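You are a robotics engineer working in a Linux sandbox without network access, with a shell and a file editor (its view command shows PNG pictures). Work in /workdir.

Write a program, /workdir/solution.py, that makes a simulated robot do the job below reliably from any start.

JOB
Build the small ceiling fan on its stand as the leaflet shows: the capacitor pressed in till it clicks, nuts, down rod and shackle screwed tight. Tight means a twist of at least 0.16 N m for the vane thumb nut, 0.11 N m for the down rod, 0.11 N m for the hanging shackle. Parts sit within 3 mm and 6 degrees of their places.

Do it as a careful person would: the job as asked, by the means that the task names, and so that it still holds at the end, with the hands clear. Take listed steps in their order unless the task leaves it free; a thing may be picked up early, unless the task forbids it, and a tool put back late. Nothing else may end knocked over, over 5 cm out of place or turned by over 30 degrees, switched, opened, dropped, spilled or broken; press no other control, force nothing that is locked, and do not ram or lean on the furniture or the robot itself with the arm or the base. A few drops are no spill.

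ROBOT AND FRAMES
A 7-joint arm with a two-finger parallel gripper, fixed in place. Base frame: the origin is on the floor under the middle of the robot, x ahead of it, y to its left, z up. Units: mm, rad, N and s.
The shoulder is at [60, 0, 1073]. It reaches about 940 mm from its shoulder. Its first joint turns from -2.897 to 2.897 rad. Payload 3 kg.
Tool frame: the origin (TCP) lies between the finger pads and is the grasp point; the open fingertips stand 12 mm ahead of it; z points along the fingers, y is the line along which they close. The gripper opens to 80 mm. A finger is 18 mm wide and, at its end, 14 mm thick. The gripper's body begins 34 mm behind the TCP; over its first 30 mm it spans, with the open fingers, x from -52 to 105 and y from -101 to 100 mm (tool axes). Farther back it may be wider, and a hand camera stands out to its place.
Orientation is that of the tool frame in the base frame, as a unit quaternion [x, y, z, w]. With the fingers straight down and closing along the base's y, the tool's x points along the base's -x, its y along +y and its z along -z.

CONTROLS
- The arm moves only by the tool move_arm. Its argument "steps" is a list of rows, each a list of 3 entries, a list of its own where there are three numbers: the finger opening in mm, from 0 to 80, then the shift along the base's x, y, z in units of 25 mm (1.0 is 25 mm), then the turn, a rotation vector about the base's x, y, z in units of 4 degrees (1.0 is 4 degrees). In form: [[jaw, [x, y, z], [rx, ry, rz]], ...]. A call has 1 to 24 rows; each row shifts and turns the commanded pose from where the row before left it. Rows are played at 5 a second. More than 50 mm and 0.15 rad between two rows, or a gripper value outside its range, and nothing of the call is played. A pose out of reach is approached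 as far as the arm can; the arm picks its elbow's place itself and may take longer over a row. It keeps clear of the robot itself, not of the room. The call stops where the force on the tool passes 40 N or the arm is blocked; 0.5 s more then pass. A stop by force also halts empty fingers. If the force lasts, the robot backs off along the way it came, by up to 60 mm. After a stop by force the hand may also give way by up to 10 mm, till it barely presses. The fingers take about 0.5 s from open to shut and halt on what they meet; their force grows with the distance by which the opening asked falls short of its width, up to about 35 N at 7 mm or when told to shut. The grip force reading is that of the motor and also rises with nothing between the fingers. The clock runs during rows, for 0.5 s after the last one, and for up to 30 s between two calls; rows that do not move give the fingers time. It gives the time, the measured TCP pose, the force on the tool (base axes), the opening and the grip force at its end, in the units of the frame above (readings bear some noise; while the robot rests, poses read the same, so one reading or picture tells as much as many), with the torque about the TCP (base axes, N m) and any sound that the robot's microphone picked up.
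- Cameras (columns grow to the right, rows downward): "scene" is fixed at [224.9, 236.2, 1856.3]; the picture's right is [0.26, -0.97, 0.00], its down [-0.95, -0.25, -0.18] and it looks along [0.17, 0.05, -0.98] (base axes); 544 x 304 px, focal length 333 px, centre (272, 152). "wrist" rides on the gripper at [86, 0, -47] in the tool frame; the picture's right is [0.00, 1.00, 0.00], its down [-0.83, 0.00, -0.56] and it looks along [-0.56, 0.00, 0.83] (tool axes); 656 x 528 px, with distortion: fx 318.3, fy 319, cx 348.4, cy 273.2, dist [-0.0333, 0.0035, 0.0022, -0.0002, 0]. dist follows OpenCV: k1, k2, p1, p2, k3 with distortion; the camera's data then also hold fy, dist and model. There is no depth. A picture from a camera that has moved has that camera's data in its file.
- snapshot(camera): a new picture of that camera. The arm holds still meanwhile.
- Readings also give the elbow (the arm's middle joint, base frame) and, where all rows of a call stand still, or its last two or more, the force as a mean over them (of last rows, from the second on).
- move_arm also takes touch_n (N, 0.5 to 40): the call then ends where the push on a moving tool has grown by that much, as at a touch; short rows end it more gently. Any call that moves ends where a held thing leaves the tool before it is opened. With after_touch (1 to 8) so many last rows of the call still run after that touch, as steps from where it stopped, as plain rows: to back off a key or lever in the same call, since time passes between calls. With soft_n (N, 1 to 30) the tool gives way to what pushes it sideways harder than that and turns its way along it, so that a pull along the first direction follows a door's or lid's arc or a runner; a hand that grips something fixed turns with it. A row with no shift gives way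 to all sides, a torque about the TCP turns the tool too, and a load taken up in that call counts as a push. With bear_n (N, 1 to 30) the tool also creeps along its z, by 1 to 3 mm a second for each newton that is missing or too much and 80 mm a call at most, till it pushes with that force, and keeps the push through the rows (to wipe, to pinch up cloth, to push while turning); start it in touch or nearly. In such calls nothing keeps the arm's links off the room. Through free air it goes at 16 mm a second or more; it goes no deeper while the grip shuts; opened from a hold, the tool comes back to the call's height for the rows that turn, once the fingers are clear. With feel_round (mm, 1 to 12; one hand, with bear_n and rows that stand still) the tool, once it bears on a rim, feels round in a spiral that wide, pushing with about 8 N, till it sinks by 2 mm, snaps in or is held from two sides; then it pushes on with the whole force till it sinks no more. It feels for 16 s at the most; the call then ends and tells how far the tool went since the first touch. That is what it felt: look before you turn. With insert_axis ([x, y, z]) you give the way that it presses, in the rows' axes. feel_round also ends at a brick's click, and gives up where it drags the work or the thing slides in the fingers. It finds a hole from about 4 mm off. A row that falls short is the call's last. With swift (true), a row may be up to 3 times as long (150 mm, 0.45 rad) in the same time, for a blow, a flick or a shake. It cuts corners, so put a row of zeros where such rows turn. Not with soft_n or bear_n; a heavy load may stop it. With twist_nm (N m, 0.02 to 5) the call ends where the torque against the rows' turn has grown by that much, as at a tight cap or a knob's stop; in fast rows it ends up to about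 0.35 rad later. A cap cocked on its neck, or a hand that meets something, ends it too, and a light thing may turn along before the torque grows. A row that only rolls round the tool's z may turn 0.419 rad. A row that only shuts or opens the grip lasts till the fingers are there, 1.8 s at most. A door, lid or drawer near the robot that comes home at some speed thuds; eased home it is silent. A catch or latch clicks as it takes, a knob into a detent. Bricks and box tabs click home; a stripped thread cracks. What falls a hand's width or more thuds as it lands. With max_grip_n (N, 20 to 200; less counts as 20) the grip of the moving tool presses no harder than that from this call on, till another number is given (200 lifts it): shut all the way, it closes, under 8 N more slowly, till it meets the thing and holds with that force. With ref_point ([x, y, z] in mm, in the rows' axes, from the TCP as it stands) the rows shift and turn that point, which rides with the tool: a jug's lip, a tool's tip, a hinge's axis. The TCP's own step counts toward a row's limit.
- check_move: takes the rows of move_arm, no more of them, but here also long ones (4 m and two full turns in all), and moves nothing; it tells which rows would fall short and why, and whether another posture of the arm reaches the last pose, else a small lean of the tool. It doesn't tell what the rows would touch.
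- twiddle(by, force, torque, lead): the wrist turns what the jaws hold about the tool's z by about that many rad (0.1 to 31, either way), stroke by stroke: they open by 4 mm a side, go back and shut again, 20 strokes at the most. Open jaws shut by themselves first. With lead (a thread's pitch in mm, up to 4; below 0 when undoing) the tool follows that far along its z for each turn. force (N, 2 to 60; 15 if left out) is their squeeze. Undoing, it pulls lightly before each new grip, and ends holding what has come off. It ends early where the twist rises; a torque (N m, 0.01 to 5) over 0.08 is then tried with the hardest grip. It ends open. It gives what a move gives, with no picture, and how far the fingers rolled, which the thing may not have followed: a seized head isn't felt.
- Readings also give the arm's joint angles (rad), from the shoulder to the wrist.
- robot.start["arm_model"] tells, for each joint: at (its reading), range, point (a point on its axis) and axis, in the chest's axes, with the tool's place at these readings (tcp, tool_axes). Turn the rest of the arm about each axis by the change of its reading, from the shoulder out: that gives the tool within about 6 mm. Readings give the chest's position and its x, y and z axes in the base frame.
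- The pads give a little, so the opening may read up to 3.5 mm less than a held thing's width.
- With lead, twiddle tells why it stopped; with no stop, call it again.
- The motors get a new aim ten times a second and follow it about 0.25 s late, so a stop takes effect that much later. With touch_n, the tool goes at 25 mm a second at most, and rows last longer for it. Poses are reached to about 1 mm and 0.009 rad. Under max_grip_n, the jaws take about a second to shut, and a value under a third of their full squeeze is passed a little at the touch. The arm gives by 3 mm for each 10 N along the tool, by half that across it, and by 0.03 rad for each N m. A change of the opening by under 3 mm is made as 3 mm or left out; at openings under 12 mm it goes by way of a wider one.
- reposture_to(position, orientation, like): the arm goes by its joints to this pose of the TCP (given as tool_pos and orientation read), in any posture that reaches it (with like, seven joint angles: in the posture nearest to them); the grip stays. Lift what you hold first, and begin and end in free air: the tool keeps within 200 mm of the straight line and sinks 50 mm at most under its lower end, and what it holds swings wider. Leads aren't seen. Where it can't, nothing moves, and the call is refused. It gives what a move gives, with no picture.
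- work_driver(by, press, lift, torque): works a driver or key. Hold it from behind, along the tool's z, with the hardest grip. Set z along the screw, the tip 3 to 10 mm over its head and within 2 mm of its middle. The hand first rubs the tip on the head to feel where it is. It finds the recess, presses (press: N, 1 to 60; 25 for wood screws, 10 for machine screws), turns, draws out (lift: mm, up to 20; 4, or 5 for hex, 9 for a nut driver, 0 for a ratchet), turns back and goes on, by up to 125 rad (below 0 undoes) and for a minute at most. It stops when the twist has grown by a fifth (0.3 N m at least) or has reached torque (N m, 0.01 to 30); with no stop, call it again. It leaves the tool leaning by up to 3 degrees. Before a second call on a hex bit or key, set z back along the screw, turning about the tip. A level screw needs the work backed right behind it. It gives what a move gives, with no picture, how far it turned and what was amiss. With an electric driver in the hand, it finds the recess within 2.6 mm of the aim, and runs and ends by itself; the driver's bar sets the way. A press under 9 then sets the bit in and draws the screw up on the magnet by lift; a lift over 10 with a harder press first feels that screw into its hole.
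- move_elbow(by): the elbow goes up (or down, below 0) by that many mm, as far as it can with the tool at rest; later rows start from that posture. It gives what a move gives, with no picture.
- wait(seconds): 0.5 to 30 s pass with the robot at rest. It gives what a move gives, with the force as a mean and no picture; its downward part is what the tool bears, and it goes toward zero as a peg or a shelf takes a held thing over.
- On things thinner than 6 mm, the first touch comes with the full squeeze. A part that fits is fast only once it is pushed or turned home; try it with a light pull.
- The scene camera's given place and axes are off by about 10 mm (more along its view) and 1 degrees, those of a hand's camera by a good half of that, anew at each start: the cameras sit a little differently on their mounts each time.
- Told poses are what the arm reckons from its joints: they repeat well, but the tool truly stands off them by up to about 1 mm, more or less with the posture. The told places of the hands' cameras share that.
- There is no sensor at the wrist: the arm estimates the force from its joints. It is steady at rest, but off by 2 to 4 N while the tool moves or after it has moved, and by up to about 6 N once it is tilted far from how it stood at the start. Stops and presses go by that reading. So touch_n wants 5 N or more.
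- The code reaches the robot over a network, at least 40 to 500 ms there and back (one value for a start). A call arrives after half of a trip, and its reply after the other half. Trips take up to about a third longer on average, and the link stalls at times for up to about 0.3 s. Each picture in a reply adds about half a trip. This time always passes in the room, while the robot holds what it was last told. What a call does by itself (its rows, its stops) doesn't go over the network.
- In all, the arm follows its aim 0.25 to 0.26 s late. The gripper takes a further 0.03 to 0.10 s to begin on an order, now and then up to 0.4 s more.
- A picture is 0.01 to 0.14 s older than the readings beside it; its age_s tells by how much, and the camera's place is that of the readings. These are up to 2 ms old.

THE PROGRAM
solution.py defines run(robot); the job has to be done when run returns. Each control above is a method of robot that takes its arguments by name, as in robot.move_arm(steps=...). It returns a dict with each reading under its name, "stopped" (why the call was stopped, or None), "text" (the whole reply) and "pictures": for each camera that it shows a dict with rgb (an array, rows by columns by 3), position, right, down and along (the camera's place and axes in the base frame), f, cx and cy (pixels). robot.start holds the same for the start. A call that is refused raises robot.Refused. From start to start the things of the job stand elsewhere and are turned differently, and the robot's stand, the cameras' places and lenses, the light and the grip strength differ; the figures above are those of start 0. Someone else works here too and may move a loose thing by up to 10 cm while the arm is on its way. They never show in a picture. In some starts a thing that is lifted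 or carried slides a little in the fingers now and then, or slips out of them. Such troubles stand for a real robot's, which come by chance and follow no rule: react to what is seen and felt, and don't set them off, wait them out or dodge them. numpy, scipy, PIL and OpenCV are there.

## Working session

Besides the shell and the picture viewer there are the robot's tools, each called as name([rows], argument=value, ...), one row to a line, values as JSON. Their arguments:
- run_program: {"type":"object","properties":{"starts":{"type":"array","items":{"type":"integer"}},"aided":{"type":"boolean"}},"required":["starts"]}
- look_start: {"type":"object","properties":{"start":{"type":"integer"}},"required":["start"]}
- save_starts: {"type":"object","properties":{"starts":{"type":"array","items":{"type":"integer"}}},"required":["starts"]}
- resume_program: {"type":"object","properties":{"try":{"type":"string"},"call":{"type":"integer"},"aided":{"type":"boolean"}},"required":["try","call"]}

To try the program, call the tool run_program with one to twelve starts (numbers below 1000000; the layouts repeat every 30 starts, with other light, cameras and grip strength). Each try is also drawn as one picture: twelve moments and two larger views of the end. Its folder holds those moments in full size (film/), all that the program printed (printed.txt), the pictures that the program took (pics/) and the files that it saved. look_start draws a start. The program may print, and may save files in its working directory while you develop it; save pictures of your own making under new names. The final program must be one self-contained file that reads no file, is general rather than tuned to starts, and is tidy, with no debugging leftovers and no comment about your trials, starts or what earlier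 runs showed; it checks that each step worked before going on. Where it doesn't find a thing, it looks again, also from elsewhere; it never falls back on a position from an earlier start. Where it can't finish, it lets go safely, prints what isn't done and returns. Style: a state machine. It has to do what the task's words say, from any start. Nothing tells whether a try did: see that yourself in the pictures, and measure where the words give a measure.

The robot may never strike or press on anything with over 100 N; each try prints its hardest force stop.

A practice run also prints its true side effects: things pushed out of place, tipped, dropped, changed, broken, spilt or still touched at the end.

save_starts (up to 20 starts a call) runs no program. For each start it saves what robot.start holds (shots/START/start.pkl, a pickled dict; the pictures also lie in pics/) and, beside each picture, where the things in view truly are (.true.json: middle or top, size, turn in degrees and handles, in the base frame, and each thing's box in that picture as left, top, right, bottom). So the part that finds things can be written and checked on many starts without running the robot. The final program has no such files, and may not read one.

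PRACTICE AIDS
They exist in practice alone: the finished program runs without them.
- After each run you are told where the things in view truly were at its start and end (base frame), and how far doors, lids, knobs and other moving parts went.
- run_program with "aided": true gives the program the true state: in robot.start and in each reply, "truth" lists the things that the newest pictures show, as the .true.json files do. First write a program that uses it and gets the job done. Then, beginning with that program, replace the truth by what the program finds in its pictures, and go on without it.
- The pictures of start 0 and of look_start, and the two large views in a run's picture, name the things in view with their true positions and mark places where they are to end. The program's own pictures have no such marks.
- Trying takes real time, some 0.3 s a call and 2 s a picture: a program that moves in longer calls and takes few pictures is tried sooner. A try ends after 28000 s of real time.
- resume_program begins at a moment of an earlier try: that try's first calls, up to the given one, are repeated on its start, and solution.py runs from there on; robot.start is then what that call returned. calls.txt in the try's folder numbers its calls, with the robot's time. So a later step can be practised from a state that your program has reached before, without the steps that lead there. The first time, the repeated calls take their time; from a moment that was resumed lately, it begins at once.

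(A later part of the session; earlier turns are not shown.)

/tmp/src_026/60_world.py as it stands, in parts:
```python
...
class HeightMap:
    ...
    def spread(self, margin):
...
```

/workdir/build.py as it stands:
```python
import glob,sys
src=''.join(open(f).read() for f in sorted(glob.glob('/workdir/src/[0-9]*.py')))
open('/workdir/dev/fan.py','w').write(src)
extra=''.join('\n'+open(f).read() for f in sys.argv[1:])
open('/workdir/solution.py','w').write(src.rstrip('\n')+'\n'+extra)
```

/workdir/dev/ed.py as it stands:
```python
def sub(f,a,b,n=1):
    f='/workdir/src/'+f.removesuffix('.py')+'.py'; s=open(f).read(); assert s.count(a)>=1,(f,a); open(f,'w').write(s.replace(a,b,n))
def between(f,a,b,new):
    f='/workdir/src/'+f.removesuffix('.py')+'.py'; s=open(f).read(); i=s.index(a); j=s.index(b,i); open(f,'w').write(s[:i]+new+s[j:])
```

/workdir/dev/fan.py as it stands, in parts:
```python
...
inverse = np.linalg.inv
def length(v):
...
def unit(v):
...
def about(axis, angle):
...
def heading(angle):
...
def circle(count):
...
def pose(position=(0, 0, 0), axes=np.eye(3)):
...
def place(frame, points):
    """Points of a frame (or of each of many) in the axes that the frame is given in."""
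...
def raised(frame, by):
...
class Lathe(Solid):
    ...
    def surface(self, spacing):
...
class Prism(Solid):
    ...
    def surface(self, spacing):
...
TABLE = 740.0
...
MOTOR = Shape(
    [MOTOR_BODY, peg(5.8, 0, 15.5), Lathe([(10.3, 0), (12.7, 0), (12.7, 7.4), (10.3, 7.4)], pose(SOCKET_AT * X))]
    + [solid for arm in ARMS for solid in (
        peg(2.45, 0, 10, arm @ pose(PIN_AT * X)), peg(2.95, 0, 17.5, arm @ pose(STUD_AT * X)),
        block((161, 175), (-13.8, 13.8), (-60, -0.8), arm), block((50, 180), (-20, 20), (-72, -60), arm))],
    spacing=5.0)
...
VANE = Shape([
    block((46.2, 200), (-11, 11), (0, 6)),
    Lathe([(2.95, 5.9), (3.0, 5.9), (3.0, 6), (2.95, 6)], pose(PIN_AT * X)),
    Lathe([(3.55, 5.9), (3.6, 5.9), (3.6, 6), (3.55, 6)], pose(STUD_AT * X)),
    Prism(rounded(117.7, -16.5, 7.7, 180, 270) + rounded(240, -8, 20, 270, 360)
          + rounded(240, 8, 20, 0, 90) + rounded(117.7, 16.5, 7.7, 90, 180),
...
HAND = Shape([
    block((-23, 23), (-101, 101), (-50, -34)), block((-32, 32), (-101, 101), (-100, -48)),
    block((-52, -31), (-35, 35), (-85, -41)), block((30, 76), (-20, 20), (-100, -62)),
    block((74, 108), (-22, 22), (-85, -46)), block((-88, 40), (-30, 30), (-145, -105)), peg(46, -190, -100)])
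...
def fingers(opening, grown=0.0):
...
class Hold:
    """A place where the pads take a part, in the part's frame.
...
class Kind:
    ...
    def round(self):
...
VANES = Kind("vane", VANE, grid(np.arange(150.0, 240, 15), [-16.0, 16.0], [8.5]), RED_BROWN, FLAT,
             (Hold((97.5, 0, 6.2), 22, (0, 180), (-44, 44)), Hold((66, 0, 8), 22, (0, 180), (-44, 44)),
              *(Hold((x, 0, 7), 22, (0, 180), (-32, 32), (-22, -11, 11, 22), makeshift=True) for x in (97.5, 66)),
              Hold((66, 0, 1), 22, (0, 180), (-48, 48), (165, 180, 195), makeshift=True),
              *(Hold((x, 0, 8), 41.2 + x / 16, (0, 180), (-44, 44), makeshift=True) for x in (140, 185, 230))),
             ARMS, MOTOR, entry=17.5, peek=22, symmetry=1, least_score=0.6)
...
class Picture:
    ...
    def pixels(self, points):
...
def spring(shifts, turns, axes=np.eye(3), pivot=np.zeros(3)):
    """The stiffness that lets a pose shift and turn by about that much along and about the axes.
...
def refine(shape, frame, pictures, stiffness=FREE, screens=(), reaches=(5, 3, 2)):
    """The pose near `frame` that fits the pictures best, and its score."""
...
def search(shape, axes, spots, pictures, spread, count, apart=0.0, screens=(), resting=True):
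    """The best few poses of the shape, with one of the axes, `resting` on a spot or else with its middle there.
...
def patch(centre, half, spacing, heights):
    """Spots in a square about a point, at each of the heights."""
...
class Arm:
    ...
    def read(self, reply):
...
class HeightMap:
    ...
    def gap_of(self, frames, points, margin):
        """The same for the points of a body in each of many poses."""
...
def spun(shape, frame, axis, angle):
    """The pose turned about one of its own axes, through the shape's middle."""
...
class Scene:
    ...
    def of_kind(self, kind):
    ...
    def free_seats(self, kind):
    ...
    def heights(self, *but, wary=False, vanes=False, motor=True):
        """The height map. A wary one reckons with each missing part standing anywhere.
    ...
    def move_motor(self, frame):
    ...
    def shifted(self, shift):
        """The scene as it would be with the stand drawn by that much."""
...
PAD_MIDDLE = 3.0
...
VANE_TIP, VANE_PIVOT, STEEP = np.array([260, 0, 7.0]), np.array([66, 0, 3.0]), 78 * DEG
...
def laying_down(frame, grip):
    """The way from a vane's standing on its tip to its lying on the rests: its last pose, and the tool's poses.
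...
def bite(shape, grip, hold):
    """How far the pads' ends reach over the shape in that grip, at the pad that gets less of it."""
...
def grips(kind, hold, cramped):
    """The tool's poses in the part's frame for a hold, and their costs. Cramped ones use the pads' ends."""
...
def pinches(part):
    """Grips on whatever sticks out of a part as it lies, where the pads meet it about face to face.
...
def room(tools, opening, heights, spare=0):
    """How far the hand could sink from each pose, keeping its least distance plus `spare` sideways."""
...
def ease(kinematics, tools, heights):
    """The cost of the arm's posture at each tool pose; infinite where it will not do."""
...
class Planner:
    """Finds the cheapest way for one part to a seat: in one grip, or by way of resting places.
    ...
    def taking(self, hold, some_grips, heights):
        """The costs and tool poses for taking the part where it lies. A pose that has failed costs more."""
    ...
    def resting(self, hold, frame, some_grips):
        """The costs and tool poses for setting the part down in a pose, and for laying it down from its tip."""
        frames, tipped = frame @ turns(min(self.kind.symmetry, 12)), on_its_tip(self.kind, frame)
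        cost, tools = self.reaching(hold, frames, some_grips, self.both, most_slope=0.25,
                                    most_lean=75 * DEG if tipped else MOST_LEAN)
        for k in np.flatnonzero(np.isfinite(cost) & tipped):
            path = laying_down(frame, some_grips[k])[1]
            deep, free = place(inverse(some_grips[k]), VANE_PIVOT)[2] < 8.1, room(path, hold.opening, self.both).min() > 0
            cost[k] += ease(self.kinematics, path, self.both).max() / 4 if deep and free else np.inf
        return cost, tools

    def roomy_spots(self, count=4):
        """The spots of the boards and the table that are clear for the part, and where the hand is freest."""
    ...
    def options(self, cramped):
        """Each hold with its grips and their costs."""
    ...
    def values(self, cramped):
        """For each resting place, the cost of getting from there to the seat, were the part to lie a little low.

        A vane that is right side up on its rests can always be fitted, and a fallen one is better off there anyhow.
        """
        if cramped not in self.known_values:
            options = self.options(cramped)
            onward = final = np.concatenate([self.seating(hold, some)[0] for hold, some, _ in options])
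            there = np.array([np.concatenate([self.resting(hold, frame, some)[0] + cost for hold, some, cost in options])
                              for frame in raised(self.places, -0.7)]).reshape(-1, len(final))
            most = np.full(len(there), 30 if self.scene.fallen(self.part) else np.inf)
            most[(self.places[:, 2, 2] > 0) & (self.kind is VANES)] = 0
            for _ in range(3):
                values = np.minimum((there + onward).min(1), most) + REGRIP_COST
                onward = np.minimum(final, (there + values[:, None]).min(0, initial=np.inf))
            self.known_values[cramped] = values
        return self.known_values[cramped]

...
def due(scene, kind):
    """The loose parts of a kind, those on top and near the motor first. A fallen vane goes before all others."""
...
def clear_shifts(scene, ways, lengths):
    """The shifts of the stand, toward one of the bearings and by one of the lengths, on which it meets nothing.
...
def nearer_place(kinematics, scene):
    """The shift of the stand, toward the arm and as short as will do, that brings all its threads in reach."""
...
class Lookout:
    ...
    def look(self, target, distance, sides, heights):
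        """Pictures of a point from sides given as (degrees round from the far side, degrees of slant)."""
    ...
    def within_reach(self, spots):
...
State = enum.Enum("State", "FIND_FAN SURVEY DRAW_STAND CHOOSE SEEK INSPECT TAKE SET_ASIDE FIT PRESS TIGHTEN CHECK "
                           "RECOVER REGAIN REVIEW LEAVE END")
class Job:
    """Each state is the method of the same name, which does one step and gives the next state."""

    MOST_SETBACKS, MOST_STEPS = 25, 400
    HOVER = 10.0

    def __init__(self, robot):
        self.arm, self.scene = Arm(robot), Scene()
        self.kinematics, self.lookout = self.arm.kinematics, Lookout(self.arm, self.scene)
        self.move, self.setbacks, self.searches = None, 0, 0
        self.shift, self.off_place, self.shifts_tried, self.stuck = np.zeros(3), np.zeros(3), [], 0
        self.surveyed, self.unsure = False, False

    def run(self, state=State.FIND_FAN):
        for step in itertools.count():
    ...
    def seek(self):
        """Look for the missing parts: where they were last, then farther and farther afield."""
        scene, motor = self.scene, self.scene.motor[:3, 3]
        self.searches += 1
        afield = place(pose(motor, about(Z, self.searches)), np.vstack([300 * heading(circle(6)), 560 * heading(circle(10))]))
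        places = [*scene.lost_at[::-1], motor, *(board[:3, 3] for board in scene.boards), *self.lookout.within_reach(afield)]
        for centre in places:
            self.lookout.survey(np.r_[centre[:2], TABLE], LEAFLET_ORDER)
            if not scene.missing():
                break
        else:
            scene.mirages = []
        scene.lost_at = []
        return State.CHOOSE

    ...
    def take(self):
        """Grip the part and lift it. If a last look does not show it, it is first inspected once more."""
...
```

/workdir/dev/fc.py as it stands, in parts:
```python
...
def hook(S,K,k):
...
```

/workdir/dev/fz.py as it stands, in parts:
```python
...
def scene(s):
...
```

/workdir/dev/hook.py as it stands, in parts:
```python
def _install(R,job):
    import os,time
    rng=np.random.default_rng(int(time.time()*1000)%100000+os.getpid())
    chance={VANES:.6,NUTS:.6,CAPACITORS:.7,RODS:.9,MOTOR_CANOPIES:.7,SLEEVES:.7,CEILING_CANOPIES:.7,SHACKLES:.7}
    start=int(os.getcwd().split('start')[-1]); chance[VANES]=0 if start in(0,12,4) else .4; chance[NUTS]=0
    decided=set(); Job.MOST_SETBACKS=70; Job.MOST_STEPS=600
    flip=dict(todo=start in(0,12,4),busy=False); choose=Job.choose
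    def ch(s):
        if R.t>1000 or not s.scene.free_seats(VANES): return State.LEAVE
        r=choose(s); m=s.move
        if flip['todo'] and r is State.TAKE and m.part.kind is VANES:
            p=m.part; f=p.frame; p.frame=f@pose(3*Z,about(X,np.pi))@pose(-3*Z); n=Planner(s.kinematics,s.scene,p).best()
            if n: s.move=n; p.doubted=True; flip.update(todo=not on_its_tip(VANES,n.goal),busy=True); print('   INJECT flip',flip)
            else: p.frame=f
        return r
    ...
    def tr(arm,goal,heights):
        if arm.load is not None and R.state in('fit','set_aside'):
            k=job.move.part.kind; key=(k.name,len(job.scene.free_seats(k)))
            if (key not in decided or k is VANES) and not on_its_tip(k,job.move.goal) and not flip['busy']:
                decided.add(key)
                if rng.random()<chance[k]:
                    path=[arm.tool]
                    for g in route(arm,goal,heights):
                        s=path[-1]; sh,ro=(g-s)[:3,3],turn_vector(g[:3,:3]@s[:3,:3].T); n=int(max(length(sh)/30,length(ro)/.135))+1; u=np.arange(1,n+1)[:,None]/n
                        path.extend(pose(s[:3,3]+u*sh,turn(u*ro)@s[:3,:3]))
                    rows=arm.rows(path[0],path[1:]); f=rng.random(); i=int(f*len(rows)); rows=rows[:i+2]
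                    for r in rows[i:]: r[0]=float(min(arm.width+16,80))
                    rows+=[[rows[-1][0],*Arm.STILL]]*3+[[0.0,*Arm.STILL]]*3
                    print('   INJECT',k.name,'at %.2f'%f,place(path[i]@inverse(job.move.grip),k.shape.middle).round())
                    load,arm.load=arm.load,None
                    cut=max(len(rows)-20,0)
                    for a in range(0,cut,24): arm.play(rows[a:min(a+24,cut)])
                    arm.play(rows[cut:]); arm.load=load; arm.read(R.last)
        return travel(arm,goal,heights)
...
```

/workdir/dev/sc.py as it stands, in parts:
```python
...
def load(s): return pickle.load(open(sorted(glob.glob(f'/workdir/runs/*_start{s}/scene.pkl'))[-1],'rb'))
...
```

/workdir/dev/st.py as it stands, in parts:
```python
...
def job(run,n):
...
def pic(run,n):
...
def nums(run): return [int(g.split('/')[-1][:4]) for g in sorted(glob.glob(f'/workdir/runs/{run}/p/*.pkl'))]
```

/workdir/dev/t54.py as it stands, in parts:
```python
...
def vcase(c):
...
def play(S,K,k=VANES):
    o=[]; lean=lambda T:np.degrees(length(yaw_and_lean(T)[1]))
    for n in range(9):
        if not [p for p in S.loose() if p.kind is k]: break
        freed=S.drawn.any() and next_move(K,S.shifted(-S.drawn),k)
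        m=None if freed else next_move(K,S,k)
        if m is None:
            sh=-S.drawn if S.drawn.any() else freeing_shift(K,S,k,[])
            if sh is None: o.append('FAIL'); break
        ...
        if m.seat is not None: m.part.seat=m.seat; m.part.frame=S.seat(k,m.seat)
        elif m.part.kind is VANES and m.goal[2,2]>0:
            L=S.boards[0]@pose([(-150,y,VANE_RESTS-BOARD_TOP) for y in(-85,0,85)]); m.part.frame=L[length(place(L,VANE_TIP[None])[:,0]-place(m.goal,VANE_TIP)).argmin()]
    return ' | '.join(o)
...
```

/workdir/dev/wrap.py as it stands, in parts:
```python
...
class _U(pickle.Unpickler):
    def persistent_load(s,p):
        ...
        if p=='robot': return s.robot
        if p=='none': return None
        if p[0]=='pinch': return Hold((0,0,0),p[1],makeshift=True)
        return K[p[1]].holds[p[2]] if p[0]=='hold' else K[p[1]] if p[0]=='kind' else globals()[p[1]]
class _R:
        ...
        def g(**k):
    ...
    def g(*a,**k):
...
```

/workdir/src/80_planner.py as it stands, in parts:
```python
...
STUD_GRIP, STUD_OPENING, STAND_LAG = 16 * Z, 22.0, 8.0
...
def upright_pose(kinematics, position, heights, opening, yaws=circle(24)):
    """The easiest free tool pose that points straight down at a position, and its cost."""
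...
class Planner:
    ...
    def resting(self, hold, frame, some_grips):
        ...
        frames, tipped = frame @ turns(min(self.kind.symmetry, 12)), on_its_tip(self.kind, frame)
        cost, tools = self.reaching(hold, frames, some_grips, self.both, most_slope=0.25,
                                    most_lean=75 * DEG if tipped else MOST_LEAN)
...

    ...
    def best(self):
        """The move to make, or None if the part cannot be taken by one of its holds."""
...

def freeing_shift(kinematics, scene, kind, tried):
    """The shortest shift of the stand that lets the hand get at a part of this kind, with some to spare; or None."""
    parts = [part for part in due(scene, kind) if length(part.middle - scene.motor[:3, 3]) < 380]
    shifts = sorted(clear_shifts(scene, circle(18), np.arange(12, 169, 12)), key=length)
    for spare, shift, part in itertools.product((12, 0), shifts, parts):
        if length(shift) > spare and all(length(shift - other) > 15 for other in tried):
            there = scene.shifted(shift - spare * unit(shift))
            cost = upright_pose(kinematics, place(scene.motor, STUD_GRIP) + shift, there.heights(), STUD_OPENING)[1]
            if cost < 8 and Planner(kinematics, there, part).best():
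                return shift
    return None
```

```bash
cd /workdir/dev; export OMP_NUM_THREADS=1; cat > t69.py <<'E'
from st import *
import fan as F, fl
np.set_printoptions(precision=2,suppress=True,linewidth=200)
run='029_start19'; j=job(run,99); S,K=j.scene,j.kinematics
v=due(S,VANES)[0]; print(v.frame,v.inspected)
ns=nums(run)[-3:]; ims=[]
for n in ns[:2]:
    p=pic(run,n); im=cv2.imread(f'/workdir/runs/{run}/p/{n:04d}.png')
    for u,w in p.pixels(place(v.frame,VANE.surface(4.0))[::3]).astype(int):
        if 0<=u<656 and 0<=w<528: im[w,u]=(0,255,0)
    ims.append(im)
print([ (t['centre'],t['yaw'],t['tilt'],t['foot_top_z']) for t in p.info['truth'] if t['name']=='fan vane'])
t=fl.top(S,VANES,'',S.motor[:3,3],264); ims.append(t)
cv2.imwrite('/workdir/view/a.png',np.hstack(ims))
P=Planner(K,S,v)
for cr in (False,True):
    print([int(np.isfinite(P.taking(h,g,P.now)[0]).sum()) for h,g,c in P.options(cr)])
print([(h.width,int(np.isfinite(P.taking(h,g,P.now)[0]).sum())) for h,g,c in pinches(v)])
print(np.array(list(clear_shifts(S,circle(18),np.arange(12,169,12))))[:,:2].round())
E
python t69.py
```

```text
[[  0.95   0.29   0.12 364.1 ]
 [  0.3   -0.95  -0.09 485.94]
 [  0.09   0.12  -0.99 742.87]
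 [  0.     0.     0.     1.  ]] True
[([242.0, 648.0, 766.0], 43.0, 0, [760.0, 772.0]), ([299.0, 586.0, 766.0], 43.0, 0, [760.0, 772.0]), ([510.0, 531.0, 752.0], 17.0, 171, [732.0, 772.0])]Traceback (most recent call last):
  File "/workdir/dev/t69.py", line 14, in <module>
    cv2.imwrite('/workdir/view/a.png',np.hstack(ims))
                                      ~~~~~~~~~^^^^^
    return _nx.concatenate(arrs, 1, dtype=dtype, casting=casting)
           ~~~~~~~~~~~~~~~^^^^^^^^^^^^^^^^^^^^^^^^^^^^^^^^^^^^^^^
ValueError: all the input array dimensions except for the concatenation axis must match exactly, but along dimension 0, the array at index 0 has size 528 and the array at index 2 has size 264
```

View /workdir/view/a.png

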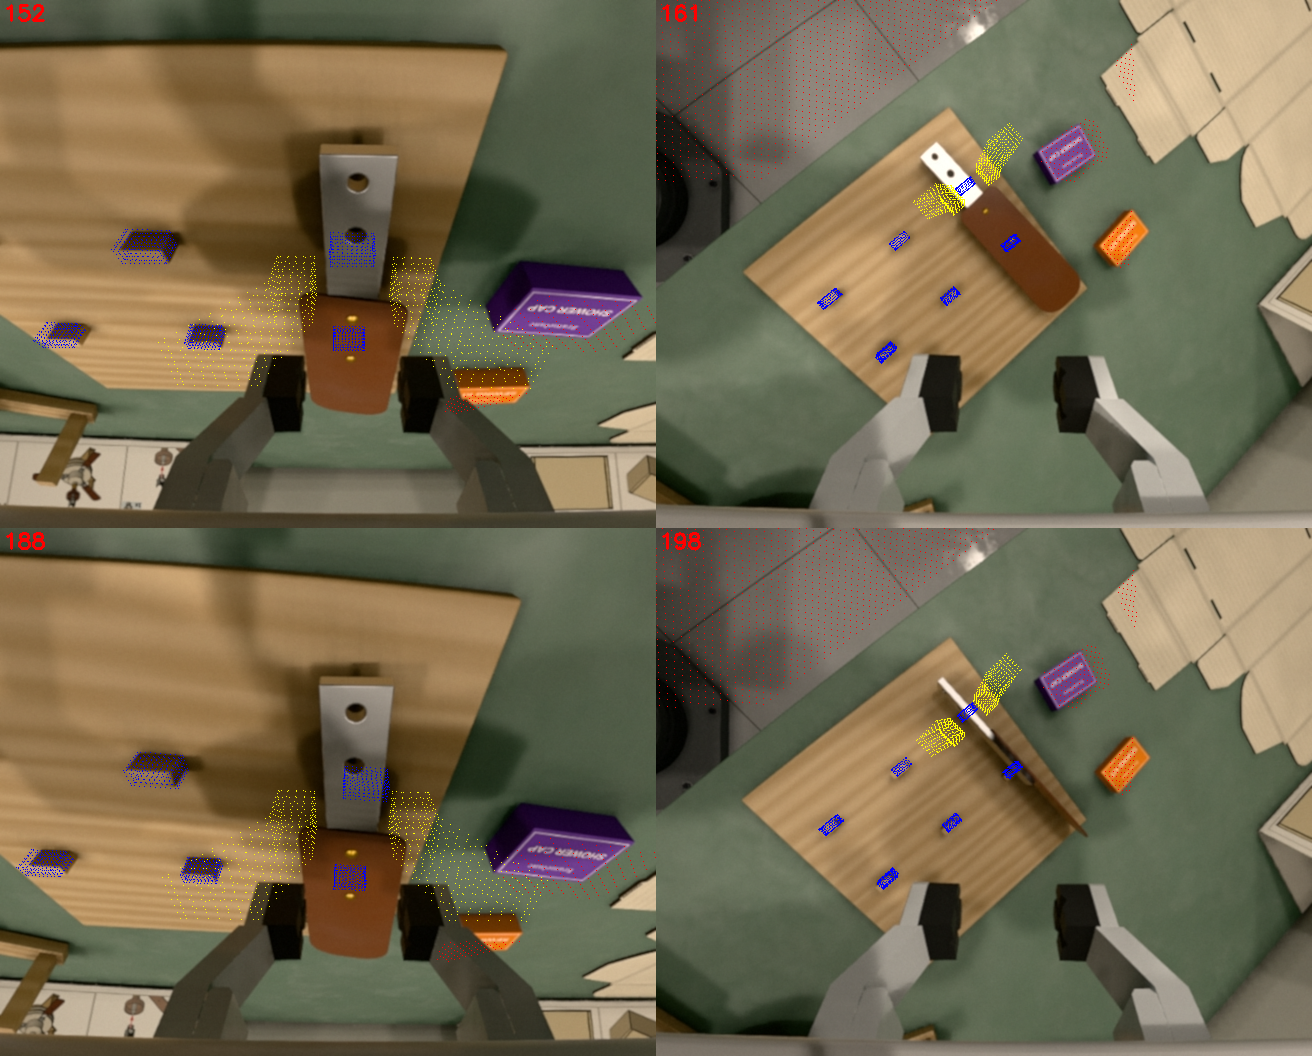

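```bash
cd /workdir/dev; export OMP_NUM_THREADS=1; sed -i 's/ims.append(t)/ims.append(cv2.resize(t,(528,528),interpolation=0))/; s/ns\[:2\]/ns[:1]/' t69.py; python t69.py
```

```text
[[  0.95   0.29   0.12 364.1 ]
 [  0.3   -0.95  -0.09 485.94]
 [  0.09   0.12  -0.99 742.87]
 [  0.     0.     0.     1.  ]] True
[([242.0, 648.0, 766.0], 43.0, 0, [760.0, 772.0]), ([299.0, 586.0, 766.0], 43.0, 0, [760.0, 772.0]), ([510.0, 531.0, 752.0], 17.0, 171, [732.0, 772.0])]
[0, 0, 0, 0, 0, 0, 0, 0]
[0, 0, 0, 0, 0, 0, 0, 0]
[(np.float64(46.0), 0), (np.float64(52.0), 0), (np.float64(56.0), 0), (np.float64(54.0), 0), (np.float64(58.0), 0), (np.float64(38.0), 0), (np.float64(40.0), 0), (np.float64(42.0), 0), (np.float64(36.0), 0), (np.float64(50.0), 0), (np.float64(44.0), 0), (np.float64(60.0), 0), (np.float64(62.0), 0), (np.float64(64.0), 0), (np.float64(66.0), 0), (np.float64(48.0), 0)]Traceback (most recent call last):
  File "/workdir/dev/t69.py", line 19, in <module>
    print(np.array(list(clear_shifts(S,circle(18),np.arange(12,169,12))))[:,:2].round())
          ~~~~~~~~~~~~~~~~~~~~~~~~~~~~~~~~~~~~~~~~~~~~~~~~~~~~~~~~~~~~~~~^^^^^^
IndexError: too many indices for array: array is 1-dimensional, but 2 were indexed
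```

View /workdir/view/a.png

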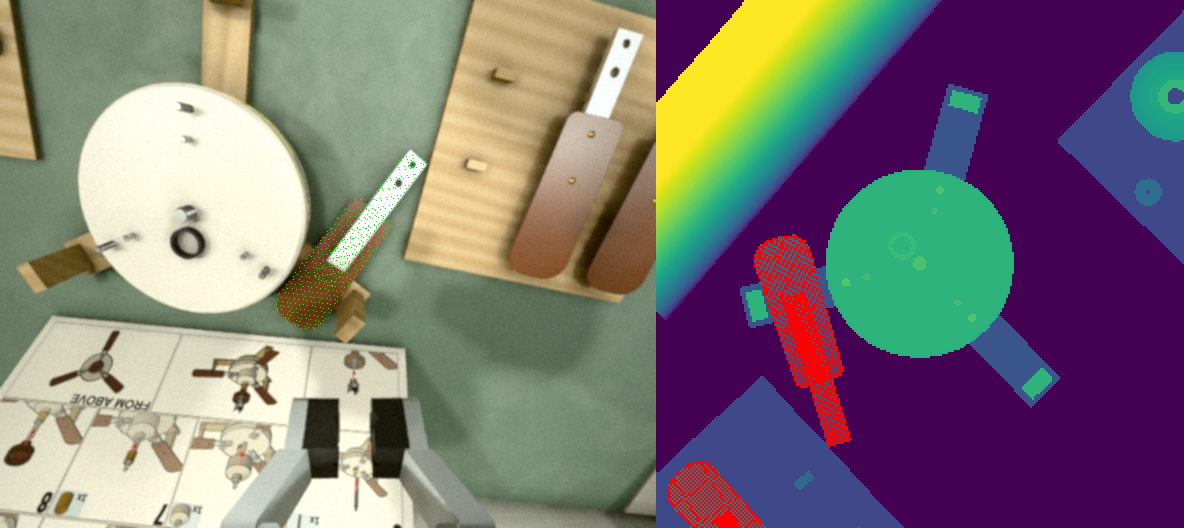

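```bash
cd /workdir/dev; export OMP_NUM_THREADS=1; cat > t70.py <<'E'
from t54 import *
import fan as F
np.set_printoptions(precision=1,suppress=True,linewidth=200)
j=job('029_start19',99); cases=[(j.scene,j.kinematics)]
cases+=[vcase(c) for c in pickle.load(open('vcases_026.pkl','rb')) if (c['run'],c['n']) in(('026_start55',70),)]
for S,K in cases:
    v=due(S,VANES)[0]; P=Planner(K,S,v); print(v.middle)
    for x in (54,66,82,97.5,115):
        o=[]
        for r in (140,150,165,180,195,210,220):
            h=Hold((x,0,1),22,(0,180),(-48,48),(r,),makeshift=True); g,c=F.grips(VANES,h,False)
            t=(P.taking(h,g,P.now)[0]+c) if len(g) else np.array([np.inf]); o.append('%3d/%4.1f'%(np.isfinite(t).sum(),min(t.min(),99)))
        print(x,o)
E
python t70.py
```

```text
[510.4 530.8 751.2]
54 ['  0/99.0', '  0/99.0', '  0/99.0', '  0/99.0', '  0/99.0', '  0/99.0', '  0/99.0']
66 ['  0/99.0', '  0/99.0', '  0/99.0', '  0/99.0', '  0/99.0', '  0/99.0', '  0/99.0']
82 ['  0/99.0', '  0/99.0', '  0/99.0', '  0/99.0', '  0/99.0', '  0/99.0', '  0/99.0']
97.5 ['  0/99.0', '  0/99.0', '  0/99.0', '  0/99.0', '  0/99.0', '  0/99.0', '  0/99.0']
115 ['  0/99.0', '  0/99.0', '  0/99.0', '  0/99.0', '  0/99.0', '  0/99.0', '  0/99.0']
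[447.4 448.  751.1]
54 ['  0/99.0', '  0/99.0', '  0/99.0', '  0/99.0', '  0/99.0', '  0/99.0', '  0/99.0']
66 ['  0/99.0', '  0/99.0', '  0/99.0', '  0/99.0', '  0/99.0', '  0/99.0', '  0/99.0']
82 ['  0/99.0', '  0/99.0', '  0/99.0', '  0/99.0', '  0/99.0', '  0/99.0', '  0/99.0']
97.5 ['  0/99.0', '  0/99.0', '  0/99.0', '  0/99.0', '  0/99.0', '  0/99.0', '  0/99.0']
115 ['  0/99.0', '  0/99.0', '  0/99.0', '  0/99.0', '  0/99.0', '  0/99.0', '  0/99.0']
```

```bash
cd /workdir/dev; export OMP_NUM_THREADS=1; sed -n '/^class HeightMap/,/^def route/p' ../src/60_world.py; cat > t70.py <<'E'
from t54 import *
import fan as F
np.set_printoptions(precision=1,suppress=True,linewidth=200)
j=job('029_start19',99); cases=[(j.scene,j.kinematics)]
cases+=[vcase(c) for c in pickle.load(open('vcases_026.pkl','rb')) if (c['run'],c['n']) in(('026_start55',70),)]
for S,K in cases:
    v=due(S,VANES)[0]; P=Planner(K,S,v); print(v.middle,v.frame[:3,3])
    for x in (54,66,82,97.5):
        o=[]
        for r in (150,165,180,195,210):
            h=Hold((x,0,1),22,(0,180),(-48,48),(r,),makeshift=True); g,c=F.grips(VANES,h,True); T=v.frame@g
            a=P.now.gap_of(T,fingers(31).surface(3.5),2)-1.4; b=P.now.gap_of(T,HAND.surface(12.0),8)-4
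            k=np.minimum(a,b).argmax(); o.append('f%5.1f h%5.1f b%.1f'%(a[k],b[k],bite(VANE,g[k],h)))
        print(x,o)
E
python t70.py
```

```text
class HeightMap:
    """The height of the highest thing over each spot of the table."""

    CELL, CORNER, SIZE = 2.0, np.array([-500.0, -1100.0]), (850, 1100)
    LINK_RADIUS = 62.0

    def __init__(self, clouds, lowest=TABLE):
        self.tops = np.full(self.SIZE, lowest, np.float32)
        for points in clouds:
            np.maximum.at(self.tops, self.cells(points), points[:, 2])
        self.widened = {}

    def cells(self, points):
        return tuple(((points[..., k] - self.CORNER[k]) / self.CELL + 0.5).astype(int).clip(0, self.SIZE[k] - 1)
                     for k in (0, 1))

    def under(self, points):
        return self.tops[self.cells(points)]

    def spread(self, margin):
        if margin not in self.widened:
            cells = round(margin / self.CELL)
            square = cv2.dilate(self.tops, None, iterations=round(0.42 * cells))
            self.widened[margin] = cv2.dilate(square, cv2.getStructuringElement(cv2.MORPH_CROSS, (3, 3)),
                                              iterations=cells - round(0.42 * cells))
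        return self.widened[margin]

    def gap(self, points, margin):
        """How far the lowest of the points stands over all that is within `margin` of it sideways."""
        return (points[..., 2] - self.spread(margin)[self.cells(points)]).min(-1)

    def gap_of(self, frames, points, margin):
        """The same for the points of a body in each of many poses."""
        to_cells = np.diag([1 / self.CELL, 1 / self.CELL, 1, 1]) @ pose((*(self.CELL / 2 - self.CORNER), 0))
        points = np.c_[points, np.ones(len(points))].T.astype(np.float32)
        x, y, z = ((to_cells @ frames)[:, k].astype(np.float32) @ points for k in range(3))
        return (z - self.spread(margin).take(x.astype(np.int32) * self.SIZE[1] + y.astype(np.int32), mode="clip")).min(1)

    def link_gap(self, links):
        return np.minimum(self.gap(links, 36) - self.LINK_RADIUS, self.gap(links, 60) - 0.6 * self.LINK_RADIUS)


def route(arm, goal, heights, clearance=18.0):
[510.4 530.8 751.2] [364.1 485.9 742.9]
54 ['f-12.3 h-10.1 b1.3', 'f -3.4 h 15.8 b1.9', 'f -6.7 h 23.9 b2.3', 'f -3.4 h 30.9 b1.9', 'f-11.9 h -0.4 b1.8']
66 ['f-11.5 h -5.4 b1.6', 'f -1.6 h  1.8 b1.1', 'f -5.6 h  5.1 b2.3', 'f -2.4 h 14.7 b1.6', 'f-11.5 h -5.4 b1.6']
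82 ['f -9.7 h -7.5 b1.3', 'f -0.5 h 15.7 b1.8', 'f -4.6 h -4.2 b1.6', 'f -1.3 h  7.7 b1.5', 'f -9.7 h -9.5 b1.3']
97.5 ['f -9.7 h-12.0 b1.7', 'f -0.5 h  1.6 b3.4', 'f  3.6 h  2.6 b2.4', 'f -6.3 h -4.9 b2.3', 'f -9.7 h-23.5 b1.7']
[447.4 448.  751.1] [313.6 373.8 743.8]
54 ['f-11.3 h -7.7 b1.3', 'f -0.8 h  1.5 b1.2', 'f  1.4 h  4.2 b2.1', 'f -1.3 h 15.6 b1.2', 'f-11.3 h -7.7 b1.3']
66 ['f-10.7 h -9.3 b1.4', 'f  0.4 h  7.4 b1.1', 'f  1.4 h 11.7 b2.2', 'f -1.2 h -0.1 b2.7', 'f-10.7 h -9.3 b1.4']
82 ['f-11.0 h-14.4 b2.2', 'f -0.1 h  8.4 b2.5', 'f  1.9 h  3.3 b3.6', 'f -6.8 h -8.6 b2.0', 'f-11.0 h-23.6 b2.2']
97.5 ['f-12.2 h-26.5 b8.0', 'f -4.7 h -5.6 b11.2', 'f  2.6 h -1.6 b4.8', 'f -6.9 h-10.1 b2.3', 'f-14.9 h-39.3 b2.4']
```

```bash
cd /workdir/dev; export OMP_NUM_THREADS=1; cat > e1.py <<'E'
from ed import *
sub('35_kinds','''              Hold((66, 0, 1), 22, (0, 180), (-48, 48), (165, 180, 195), makeshift=True),
''','''              *(Hold((x, 0, 1), 22, (0, 180), (-48, 48), (165, 180, 195), makeshift=True) for x in (66, 82, 97.5)),
''')
between('80_planner','''        for k in np.flatnonzero(np.isfinite(cost) & tipped):''','''        return cost, tools

    def roomy''','''        for k in np.flatnonzero(np.isfinite(cost) & tipped):
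            path = laying_down(frame, some_grips[k])[1]
            on_pivot = length(place(inverse(some_grips[k]), VANE_PIVOT) - PAD_MIDDLE * Z) < 5.2
            free = room(path, hold.opening, self.both).min() > 0
            cost[k] += ease(self.kinematics, path, self.both).max() / 4 if on_pivot and free else np.inf
''')
sub('80_planner','''            options = self.options(cramped)
''','''            options, frames = self.options(cramped), raised(self.places, -0.7)
            if self.kind is VANES:
                frames = spun(VANE, frames, X, -np.arctan(frames[:, 2, 1] / frames[:, 2, 2]))
''')
sub('80_planner','for frame in raised(self.places, -0.7)])','for frame in frames])')
sub('80_planner','''        A vane that is right side up on its rests can always be fitted, and a fallen one is better off there anyhow.
''','''        A vane settles flat on its rests. Right side up it can always be fitted from there, and a fallen
        one is better off there anyhow.
''')
E
python e1.py; cd ..; python build.py dev/wrap.py; cd dev; cat > t70.py <<'E'
from t54 import *
import fz,sys
if sys.argv[1]=='0':
    j=job('029_start19',99); cases=[(j.scene,j.kinematics)]
    cases+=[vcase(c) for c in pickle.load(open('vcases_026.pkl','rb')) if c['run']=='026_start55']
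    for S,K in cases: t=time.time(); print(play(S,K),'%.0fs'%(time.time()-t),flush=True)
else:
    for s in (0,4,8,20,24,28):
        S,K=fz.scene(s); S.move_motor(pose(nearer_place(K,S))@S.motor)
        V=sorted(S.of_kind(VANES),key=lambda p:length(p.middle-S.motor[:3,3])); V[0].frame=raised(spun(VANE,V[0].frame,X,np.pi),-1)
        t=time.time(); print(s,play(S,K),'%.0fs'%(time.time()-t),flush=True)
E
python - <<'E'
s=open('t54.py').read()
s=s.replace("        elif m.part.kind is VANES and m.goal[2,2]>0:","        elif m.part.kind is VANES and m.goal[2,2]<0: m.part.frame=raised(spun(VANE,m.goal,X,-np.arctan(m.goal[2,1]/m.goal[2,2])),-1)\n        elif m.part.kind is VANES and m.goal[2,2]>0:")
open('t54.py','w').write(s)
E
(python t70.py 0 > /tmp/c0.txt 2>&1 & python t70.py 1 > /tmp/c1.txt 2>&1; wait); cat /tmp/c?.txt | cut -c1-330
```

```text
Still running in the background as job /tmp/bash_jobs.1000/6ebc1de4bba9 (pid 8265).
```

```bash
cat /tmp/c0.txt /tmp/c1.txt | cut -c1-330; ls /tmp/bash_jobs.1000/6ebc1de4bba9; cat /tmp/bash_jobs.1000/6ebc1de4bba9/stderr; ps aux | grep t70 | head
```

```text
van(510,531) H6 26/20 t180 c45 | van(299,586) H0 4/4 seat c1 | van(327,495) H4 31/74 t78 c15 | van(358,523) H0 0/0 seat c6 | van(242,649) H0 8/8 seat c1 26s
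van(447,448) H4 12/4 t180 c56 | van(277,559) H0 12/12 seat c1 | van(313,472) H4 31/74 t78 c15 | van(277,560) H0 0/0 seat c4 | van(213,615) H0 12/12 seat c1 6s
van(287,528) H3 7/6 t15 c27 | van(447,448) H5 34/28 t180 c49 | van(213,616) H0 0/0 seat c4 | van(250,529) H4 31/74 t78 c14 | van(277,560) H0 12/12 seat c1 13s
0 van(170,585) H0 8/8 seat c2 | van(230,524) H4 16/4 t165 c25 | van(200,494) H4 32/70 t78 c13 | van(170,584) H0 0/0 seat c4 | van(110,645) H0 12/12 seat c1 27s
4 van(215,567) H0 8/8 seat c2 | van(275,507) H4 17/8 t165 c26 | van(246,478) H4 35/70 t78 c13 | van(275,507) H0 8/8 seat c3 | van(155,627) H0 4/4 seat c1 7s
8 van(289,499) H0 4/4 seat c3 | van(222,552) H0 0/0 seat c4 | FAIL 1019s
20 van(223,633) H0 0/0 seat c1 | van(281,572) H4 16/4 t165 c27 | van(194,606) H4 28/74 t78 c15 | van(224,634) H0 0/0 seat c5 | van(164,695) H0 4/4 seat c1 6s
pid
stderr
stdout
waiter
agent     8297  0.0  0.0   4320  2612 ?        S    15:57   0:00 grep t70
```

```bash
kill -- -$(cat /tmp/bash_jobs.1000/6ebc1de4bba9/pid); cd /workdir/dev; export OMP_NUM_THREADS=1; cat > e1.py <<'E'
from ed import *
sub('80_planner','most_slope=0.25,','most_slope=0.27,')
between('80_planner','def freeing_shift','    return None\n','''def freeing_shift(kinematics, scene, kind, tried):
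    """The shortest shift of the stand that lets the hand get at a part of this kind, with some to spare; or None."""
    parts = [part for part in due(scene, kind) if length(part.middle - scene.motor[:3, 3]) < 380]
    shifts = [shift for shift in sorted(clear_shifts(scene, circle(18), np.arange(12, 169, 12)), key=length)
              if all(length(shift - other) > 15 for other in tried)]
    hopeless = 0
    for spare, shift, part in itertools.product((12, 0), shifts, parts):
        there = scene.shifted(shift - spare * unit(shift))
        if upright_pose(kinematics, place(scene.motor, STUD_GRIP) + shift, there.heights(), STUD_OPENING)[1] < 8:
            planner = Planner(kinematics, there, part)
            if length(shift) > spare and planner.best():
                return shift
            hopeless += bool(planner.known_values)
        if hopeless > 15:
            break
''')
E
python e1.py; cd ..; python build.py dev/wrap.py; tail -22 src/80_planner.py; cd dev; python - <<'E'
s=open('t70.py').read()
a=s.index("if sys.argv[1]=='0':"); b=s.index("else:\n")
s=s[:a]+"if 1:\n"+s[b+6:].replace("(0,4,8,20,24,28)","((8,12,16),(24,28,14))[int(sys.argv[1])]")
open('t70.py','w').write(s)
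E
(timeout 400 python t70.py 0 > /tmp/c0.txt 2>&1 & timeout 400 python t70.py 1 > /tmp/c1.txt 2>&1; wait); cat /tmp/c?.txt | cut -c1-330
```

```text
    shifts = [np.zeros(3), *clear_shifts(scene, inward + np.arange(-40, 41, 20) * DEG, [12, 25, 38])]
    costs = [sum(min(upright_pose(kinematics, thread + shift, heights, 0)[1] ** 2, 50) for thread in threads)
             + (4 + length(shift) / 20) * shift.any() for shift in shifts]
    return shifts[np.argmin(costs)]


def freeing_shift(kinematics, scene, kind, tried):
    """The shortest shift of the stand that lets the hand get at a part of this kind, with some to spare; or None."""
    parts = [part for part in due(scene, kind) if length(part.middle - scene.motor[:3, 3]) < 380]
    shifts = [shift for shift in sorted(clear_shifts(scene, circle(18), np.arange(12, 169, 12)), key=length)
              if all(length(shift - other) > 15 for other in tried)]
    hopeless = 0
    for spare, shift, part in itertools.product((12, 0), shifts, parts):
        there = scene.shifted(shift - spare * unit(shift))
        if upright_pose(kinematics, place(scene.motor, STUD_GRIP) + shift, there.heights(), STUD_OPENING)[1] < 8:
            planner = Planner(kinematics, there, part)
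            if length(shift) > spare and planner.best():
                return shift
            hopeless += bool(planner.known_values)
        if hopeless > 15:
            break
    return None
8 van(289,499) H0 4/4 seat c3 | van(222,552) H0 0/0 seat c4 | van(356,446) H4 12/19 t165 c26 | van(197,519) H4 31/74 t78 c13 | van(223,551) H0 8/8 seat c1 36s
12 van(181,550) H0 8/8 seat c1 | van(241,490) H4 15/0 t165 c25 | van(152,521) H4 32/70 t78 c13 | van(181,550) H0 0/0 seat c4 | van(121,611) H0 12/12 seat c1 10s
16 van(314,678) H0 4/4 seat c3 | van(251,736) H0 0/0 seat c2 | van(377,621) H4 8/17 t165 c30 | van(315,678) H4 50/54 t78 c20 | van(252,736) H0 0/0 seat c2 13s
24 van(300,581) H0 4/4 seat c1 | van(366,527) H4 15/0 t165 c27 | van(340,495) H4 31/74 t78 c15 | van(301,581) H0 4/4 seat c3 | van(235,636) H0 8/8 seat c1 29s
28 van(332,688) H0 8/8 seat c4 | van(275,751) H0 4/4 seat c2 | van(389,625) H4 48/54 t78 c16 | van(275,751) H0 4/4 seat c3 11s
14 van(88,782) H0 4/4 seat c1 | van(148,722) H4 48/54 t78 c16 | van(88,782) H0 4/4 seat c1 | van(28,842) H0 8/8 seat c3 6s
```

```bash
cd /workdir; cat build.py; awk 'length>120 {print FILENAME":"FNR": "$0}' src/*.py | sed 's#src/##'; python -m pyflakes --version 2>/dev/null; cat src/00_head.py; python - <<'E'
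import ast,re,glob
s=''.join(open(f).read() for f in sorted(glob.glob('/workdir/src/*.py')))
t=ast.parse(s); names=set()
for n in ast.walk(t):
    if isinstance(n,(ast.FunctionDef,ast.ClassDef)): names.add(n.name)
    if isinstance(n,ast.Name) and isinstance(n.ctx,ast.Store): names.add(n.id)
    if isinstance(n,ast.Attribute) and isinstance(n.ctx,ast.Store): names.add(n.attr)
    if isinstance(n,ast.arg): names.add(n.arg)
print('once:',[n for n in sorted(names) if len(re.findall(r'\b%s\b'%n,s))<2]); print(len(s.splitlines()),'lines')
E
```

```text
import glob,sys
src=''.join(open(f).read() for f in sorted(glob.glob('/workdir/src/[0-9]*.py')))
open('/workdir/dev/fan.py','w').write(src)
extra=''.join('\n'+open(f).read() for f in sys.argv[1:])
open('/workdir/solution.py','w').write(src.rstrip('\n')+'\n'+extra)
60_world.py:39:         return (z - self.spread(margin).take(x.astype(np.int32) * self.SIZE[1] + y.astype(np.int32), mode="clip")).min(1)
80_planner.py:285:             there = np.array([np.concatenate([self.resting(hold, frame, some)[0] + cost for hold, some, cost in options])
85_eyes.py:46:                 frames = search(MOTOR, about(Z, circle(30) / 3), patch(guess[:3, 3], 72, 4, [TABLE]), self.overviews, 4, 3)
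90_job.py:11:         return refine(shape, frame, [picture], spring((1, 1, along_view), (0.002, twist, 0.002), axes, tool[:3, 3] - middle))
90_job.py:126:         afield = place(pose(motor, about(Z, self.searches)), np.vstack([300 * heading(circle(6)), 560 * heading(circle(10))]))
90_job.py:127:         places = [*scene.lost_at[::-1], motor, *(board[:3, 3] for board in scene.boards), *self.lookout.within_reach(afield)]
90_job.py:305:         tool = upright_pose(self.kinematics, part.frame[:3, 3] + thread.height * Z, scene.heights(part), arm.opening, yaws)[0]
90_job.py:373:         pictures = self.lookout.look(scene.motor[:3, 3] + 60 * Z, 330, [(110, 40), (180, 40), (-110, 40)], scene.heights())
"""Build the small ceiling fan on its stand, in the order of the leaflet.

Every thing is known by its shape. It is found by laying that shape over the edges in the
wrist camera's pictures, and measured again before it is gripped and while it is held.
Grips and paths are chosen against a height map of all that has been seen. A state machine
(class Job) takes each part through fetching, fitting, tightening and checking.

Lengths are in mm and angles in rad; a pose is a 4 x 4 matrix in the base frame.
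"""
import copy
import dataclasses
import enum
import functools
import itertools

import cv2
import numpy as np
from scipy.spatial.transform import Rotation

once: ['check', 'choose', 'draw_stand', 'find_fan', 'press', 'recover', 'regain', 'seek', 'tighten']
2367 lines
```

```bash
cd /workdir/dev; cat > e1.py <<'E'
from ed import *
sub('60_world','''        return (z - self.spread(margin).take(x.astype(np.int32) * self.SIZE[1] + y.astype(np.int32), mode="clip")).min(1)
''','''        cells = x.astype(np.int32) * self.SIZE[1] + y.astype(np.int32)
        return (z - self.spread(margin).take(cells, mode="clip")).min(1)
''')
sub('80_planner','np.array([np.concatenate([self.resting(hold, frame, some)[0] + cost for hold, some, cost in options])','np.array([np.hstack([self.resting(hold, frame, some)[0] + cost for hold, some, cost in options])')
sub('85_eyes','''                frames = search(MOTOR, about(Z, circle(30) / 3), patch(guess[:3, 3], 72, 4, [TABLE]), self.overviews, 4, 3)
''','''                spots = patch(guess[:3, 3], 72, 4, [TABLE])
                frames = search(MOTOR, about(Z, circle(30) / 3), spots, self.overviews, 4, 3)
''')
sub('90_job','''        return refine(shape, frame, [picture], spring((1, 1, along_view), (0.002, twist, 0.002), axes, tool[:3, 3] - middle))
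''','''        stiffness = spring((1, 1, along_view), (0.002, twist, 0.002), axes, tool[:3, 3] - middle)
        return refine(shape, frame, [picture], stiffness)
''')
between('90_job','        afield = place(','        for centre in places','''        rings = np.vstack([300 * heading(circle(6)), 560 * heading(circle(10))])
        afield = self.lookout.within_reach(place(pose(motor, about(Z, self.searches)), rings))
        places = [*scene.lost_at[::-1], motor, *(board[:3, 3] for board in scene.boards), *afield]
''')
sub('90_job','''        tool = upright_pose(self.kinematics, part.frame[:3, 3] + thread.height * Z, scene.heights(part), arm.opening, yaws)[0]
''','''        head = part.frame[:3, 3] + thread.height * Z
        tool = upright_pose(self.kinematics, head, scene.heights(part), arm.opening, yaws)[0]
''')
sub('90_job','''        pictures = self.lookout.look(scene.motor[:3, 3] + 60 * Z, 330, [(110, 40), (180, 40), (-110, 40)], scene.heights())
''','''        sides = [(110, 40), (180, 40), (-110, 40)]
        pictures = self.lookout.look(scene.motor[:3, 3] + 60 * Z, 330, sides, scene.heights())
''')
sub('90_job','''    """Each state is the method of the same name, which does one step and gives the next state."""
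''','''    """Each state is the method of the same name, which does one step and gives the next state.

    `move` is the move under way. The stand is to be drawn by `shift`, stands `off_place` from its working
    place, and has been `stuck` so many times. The job is `unsure` while the table needs a new look.
    """
''')
E
python e1.py; cd ..; python build.py dev/wrap.py; wc -l src/*.py; sed -n '/^def route/,$p' src/60_world.py; grep -n "#" src/*.py | grep -v "# ----" | head -20
```

```text
    19 src/00_head.py
   109 src/10_geometry.py
   152 src/20_shapes.py
    65 src/30_catalogue.py
   124 src/35_kinds.py
   251 src/40_vision.py
   221 src/50_arm.py
    93 src/60_world.py
   282 src/70_scene.py
   432 src/80_planner.py
   225 src/85_eyes.py
   404 src/90_job.py
  2377 total
def route(arm, goal, heights, clearance=18.0):
    """Poses that lead straight up, across as low as is safe, and straight down to the goal.

    On the way across, the joints turn evenly, so that none of them meets its stop. What would be
    out of reach high up is drawn in.
    """
    kinematics, ends = arm.kinematics, np.array([arm.tool, goal])
    last = kinematics.postures(goal[None])[0][0]
    count = int(max(length((goal - arm.tool)[:2, 3]) / 10, np.abs(last - arm.joints).max() / 0.05, 1)) + 2
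    shares = np.linspace(0, 1, count)[:, None]
    joints = arm.joints + shares * (last - arm.joints)
    poses = kinematics.forward(joints)[2]
    misses = (ends - poses[[0, -1]])[:, :3, 3]
    poses[:, :3, 3] += misses[0] + shares * (misses[1] - misses[0])
    poses[[0, -1]] = ends
    body = [HAND.surface(14.0), fingers(round(max(arm.width, arm.opening))).surface(8.0)]
    body = np.vstack(body if arm.load is None else body + [arm.load])
    levels = np.linspace(*ends[:, 2, 3], count)
    for _ in range(2):
        gap = np.minimum(heights.gap_of(poses, body, 16), heights.link_gap(kinematics.links(joints)[0]))
        levels = np.maximum(poses[:, 2, 3] + clearance - gap, levels)
        for a, b in itertools.combinations(range(count), 2):
            levels[a:b + 1] = np.maximum(levels[a:b + 1], np.linspace(levels[a], levels[b], b - a + 1))
        poses[:, 2, 3] = levels
        poses = kinematics.drawn_in(poses)
        joints = kinematics.postures(poses)[0]
    up, down = (kinematics.drawn_in(raised(end, np.arange(0, level - end[2, 3], 42.0)))[1:]
                for end, level in zip(ends, levels[[0, -1]]))
    return [*up, *poses[sorted({*range(0, count, 2), count - 1})], *down[::-1], goal]


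def viewpoint(arm, heights, target, distance, azimuth, slant):
    """A free tool pose that shows the target from about that side, or None."""
    tries = grid(np.arange(0, 200, 20), np.array([1, 0.6, 0.2, -0.5]), circle(24))
    further, share, roll = tries.T
    toward = -(heading(azimuth) * np.sin(slant * share)[:, None] + np.outer(np.cos(slant * share), Z))
    axes = turn(swing(Z, toward)) @ about(Z, roll) @ about(X, -7 * DEG)
    tools = pose(target - toward * (distance + further)[:, None], axes) @ inverse(CAMERA_MOUNT)
    joints, reached = arm.kinematics.postures(tools)
    links, wrist = arm.kinematics.links(joints)
    body = np.vstack([HAND.surface(14.0), fingers(round(arm.opening)).surface(8.0)])
    free = np.minimum(heights.gap_of(tools, body, 16), heights.link_gap(links)) > 15
    free &= reached & arm.kinematics.at_ease(joints, wrist, 0.25, 20)
    lean = length(yaw_and_lean(tools)[1])
    cost = further / 60 + 2 * (1 - share) + 2 * lean ** 2 + 0.1 * np.abs(joints[:, 6] - arm.joints[6])
    return tools[np.where(free, cost, np.inf).argmin()] if free.any() else None


src/30_catalogue.py:2:# The z of a part points up when the part is fitted. The motor's origin is the middle of its
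src/30_catalogue.py:3:# top, with x toward the capacitor's socket; a vane's origin is the same point.
src/30_catalogue.py:50:# The hand, in the tool frame.
```

```bash
cd /workdir/dev; python - <<'E'
s=open('hook.py').read()
s=s.replace("chance[VANES]=0 if start in(0,12,4) else .4;","chance[VANES]=1 if start==19 else 0;")
s=s.replace("flip=dict(todo=start in(0,12,4),busy=False)","flip=dict(todo=start!=19,busy=False,n=0)")
s=s.replace("if flip['todo'] and r is State.TAKE and m.part.kind is VANES:","if flip['todo'] and r is State.TAKE and m.part.kind is VANES and len(s.scene.free_seats(VANES))<3 and flip['n']<3:\n            flip['n']+=1")
s=s.replace("f=rng.random(); i=int","f=.44 if start==19 else rng.random(); chance[k]=0; i=int")
s=s.replace("R.t>1000","R.t>900")
open('hook.py','w').write(s)
E
sed -n 5,17p hook.py; cd ..; python build.py dev/wrap.py; python -c "import ast;ast.parse(open('dev/hook.py').read())"
```

```text
    start=int(os.getcwd().split('start')[-1]); chance[VANES]=1 if start==19 else 0; chance[NUTS]=0
    decided=set(); Job.MOST_SETBACKS=70; Job.MOST_STEPS=600
    flip=dict(todo=start!=19,busy=False,n=0); choose=Job.choose
    def ch(s):
        if R.t>900 or not s.scene.free_seats(VANES): return State.LEAVE
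        r=choose(s); m=s.move
        if flip['todo'] and r is State.TAKE and m.part.kind is VANES and len(s.scene.free_seats(VANES))<3 and flip['n']<3:
            flip['n']+=1
            p=m.part; f=p.frame; p.frame=f@pose(3*Z,about(X,np.pi))@pose(-3*Z); n=Planner(s.kinematics,s.scene,p).best()
            if n: s.move=n; p.doubted=True; flip.update(todo=not on_its_tip(VANES,n.goal),busy=True); print('   INJECT flip',flip)
            else: p.frame=f
        return r
    Job.choose=ch
```

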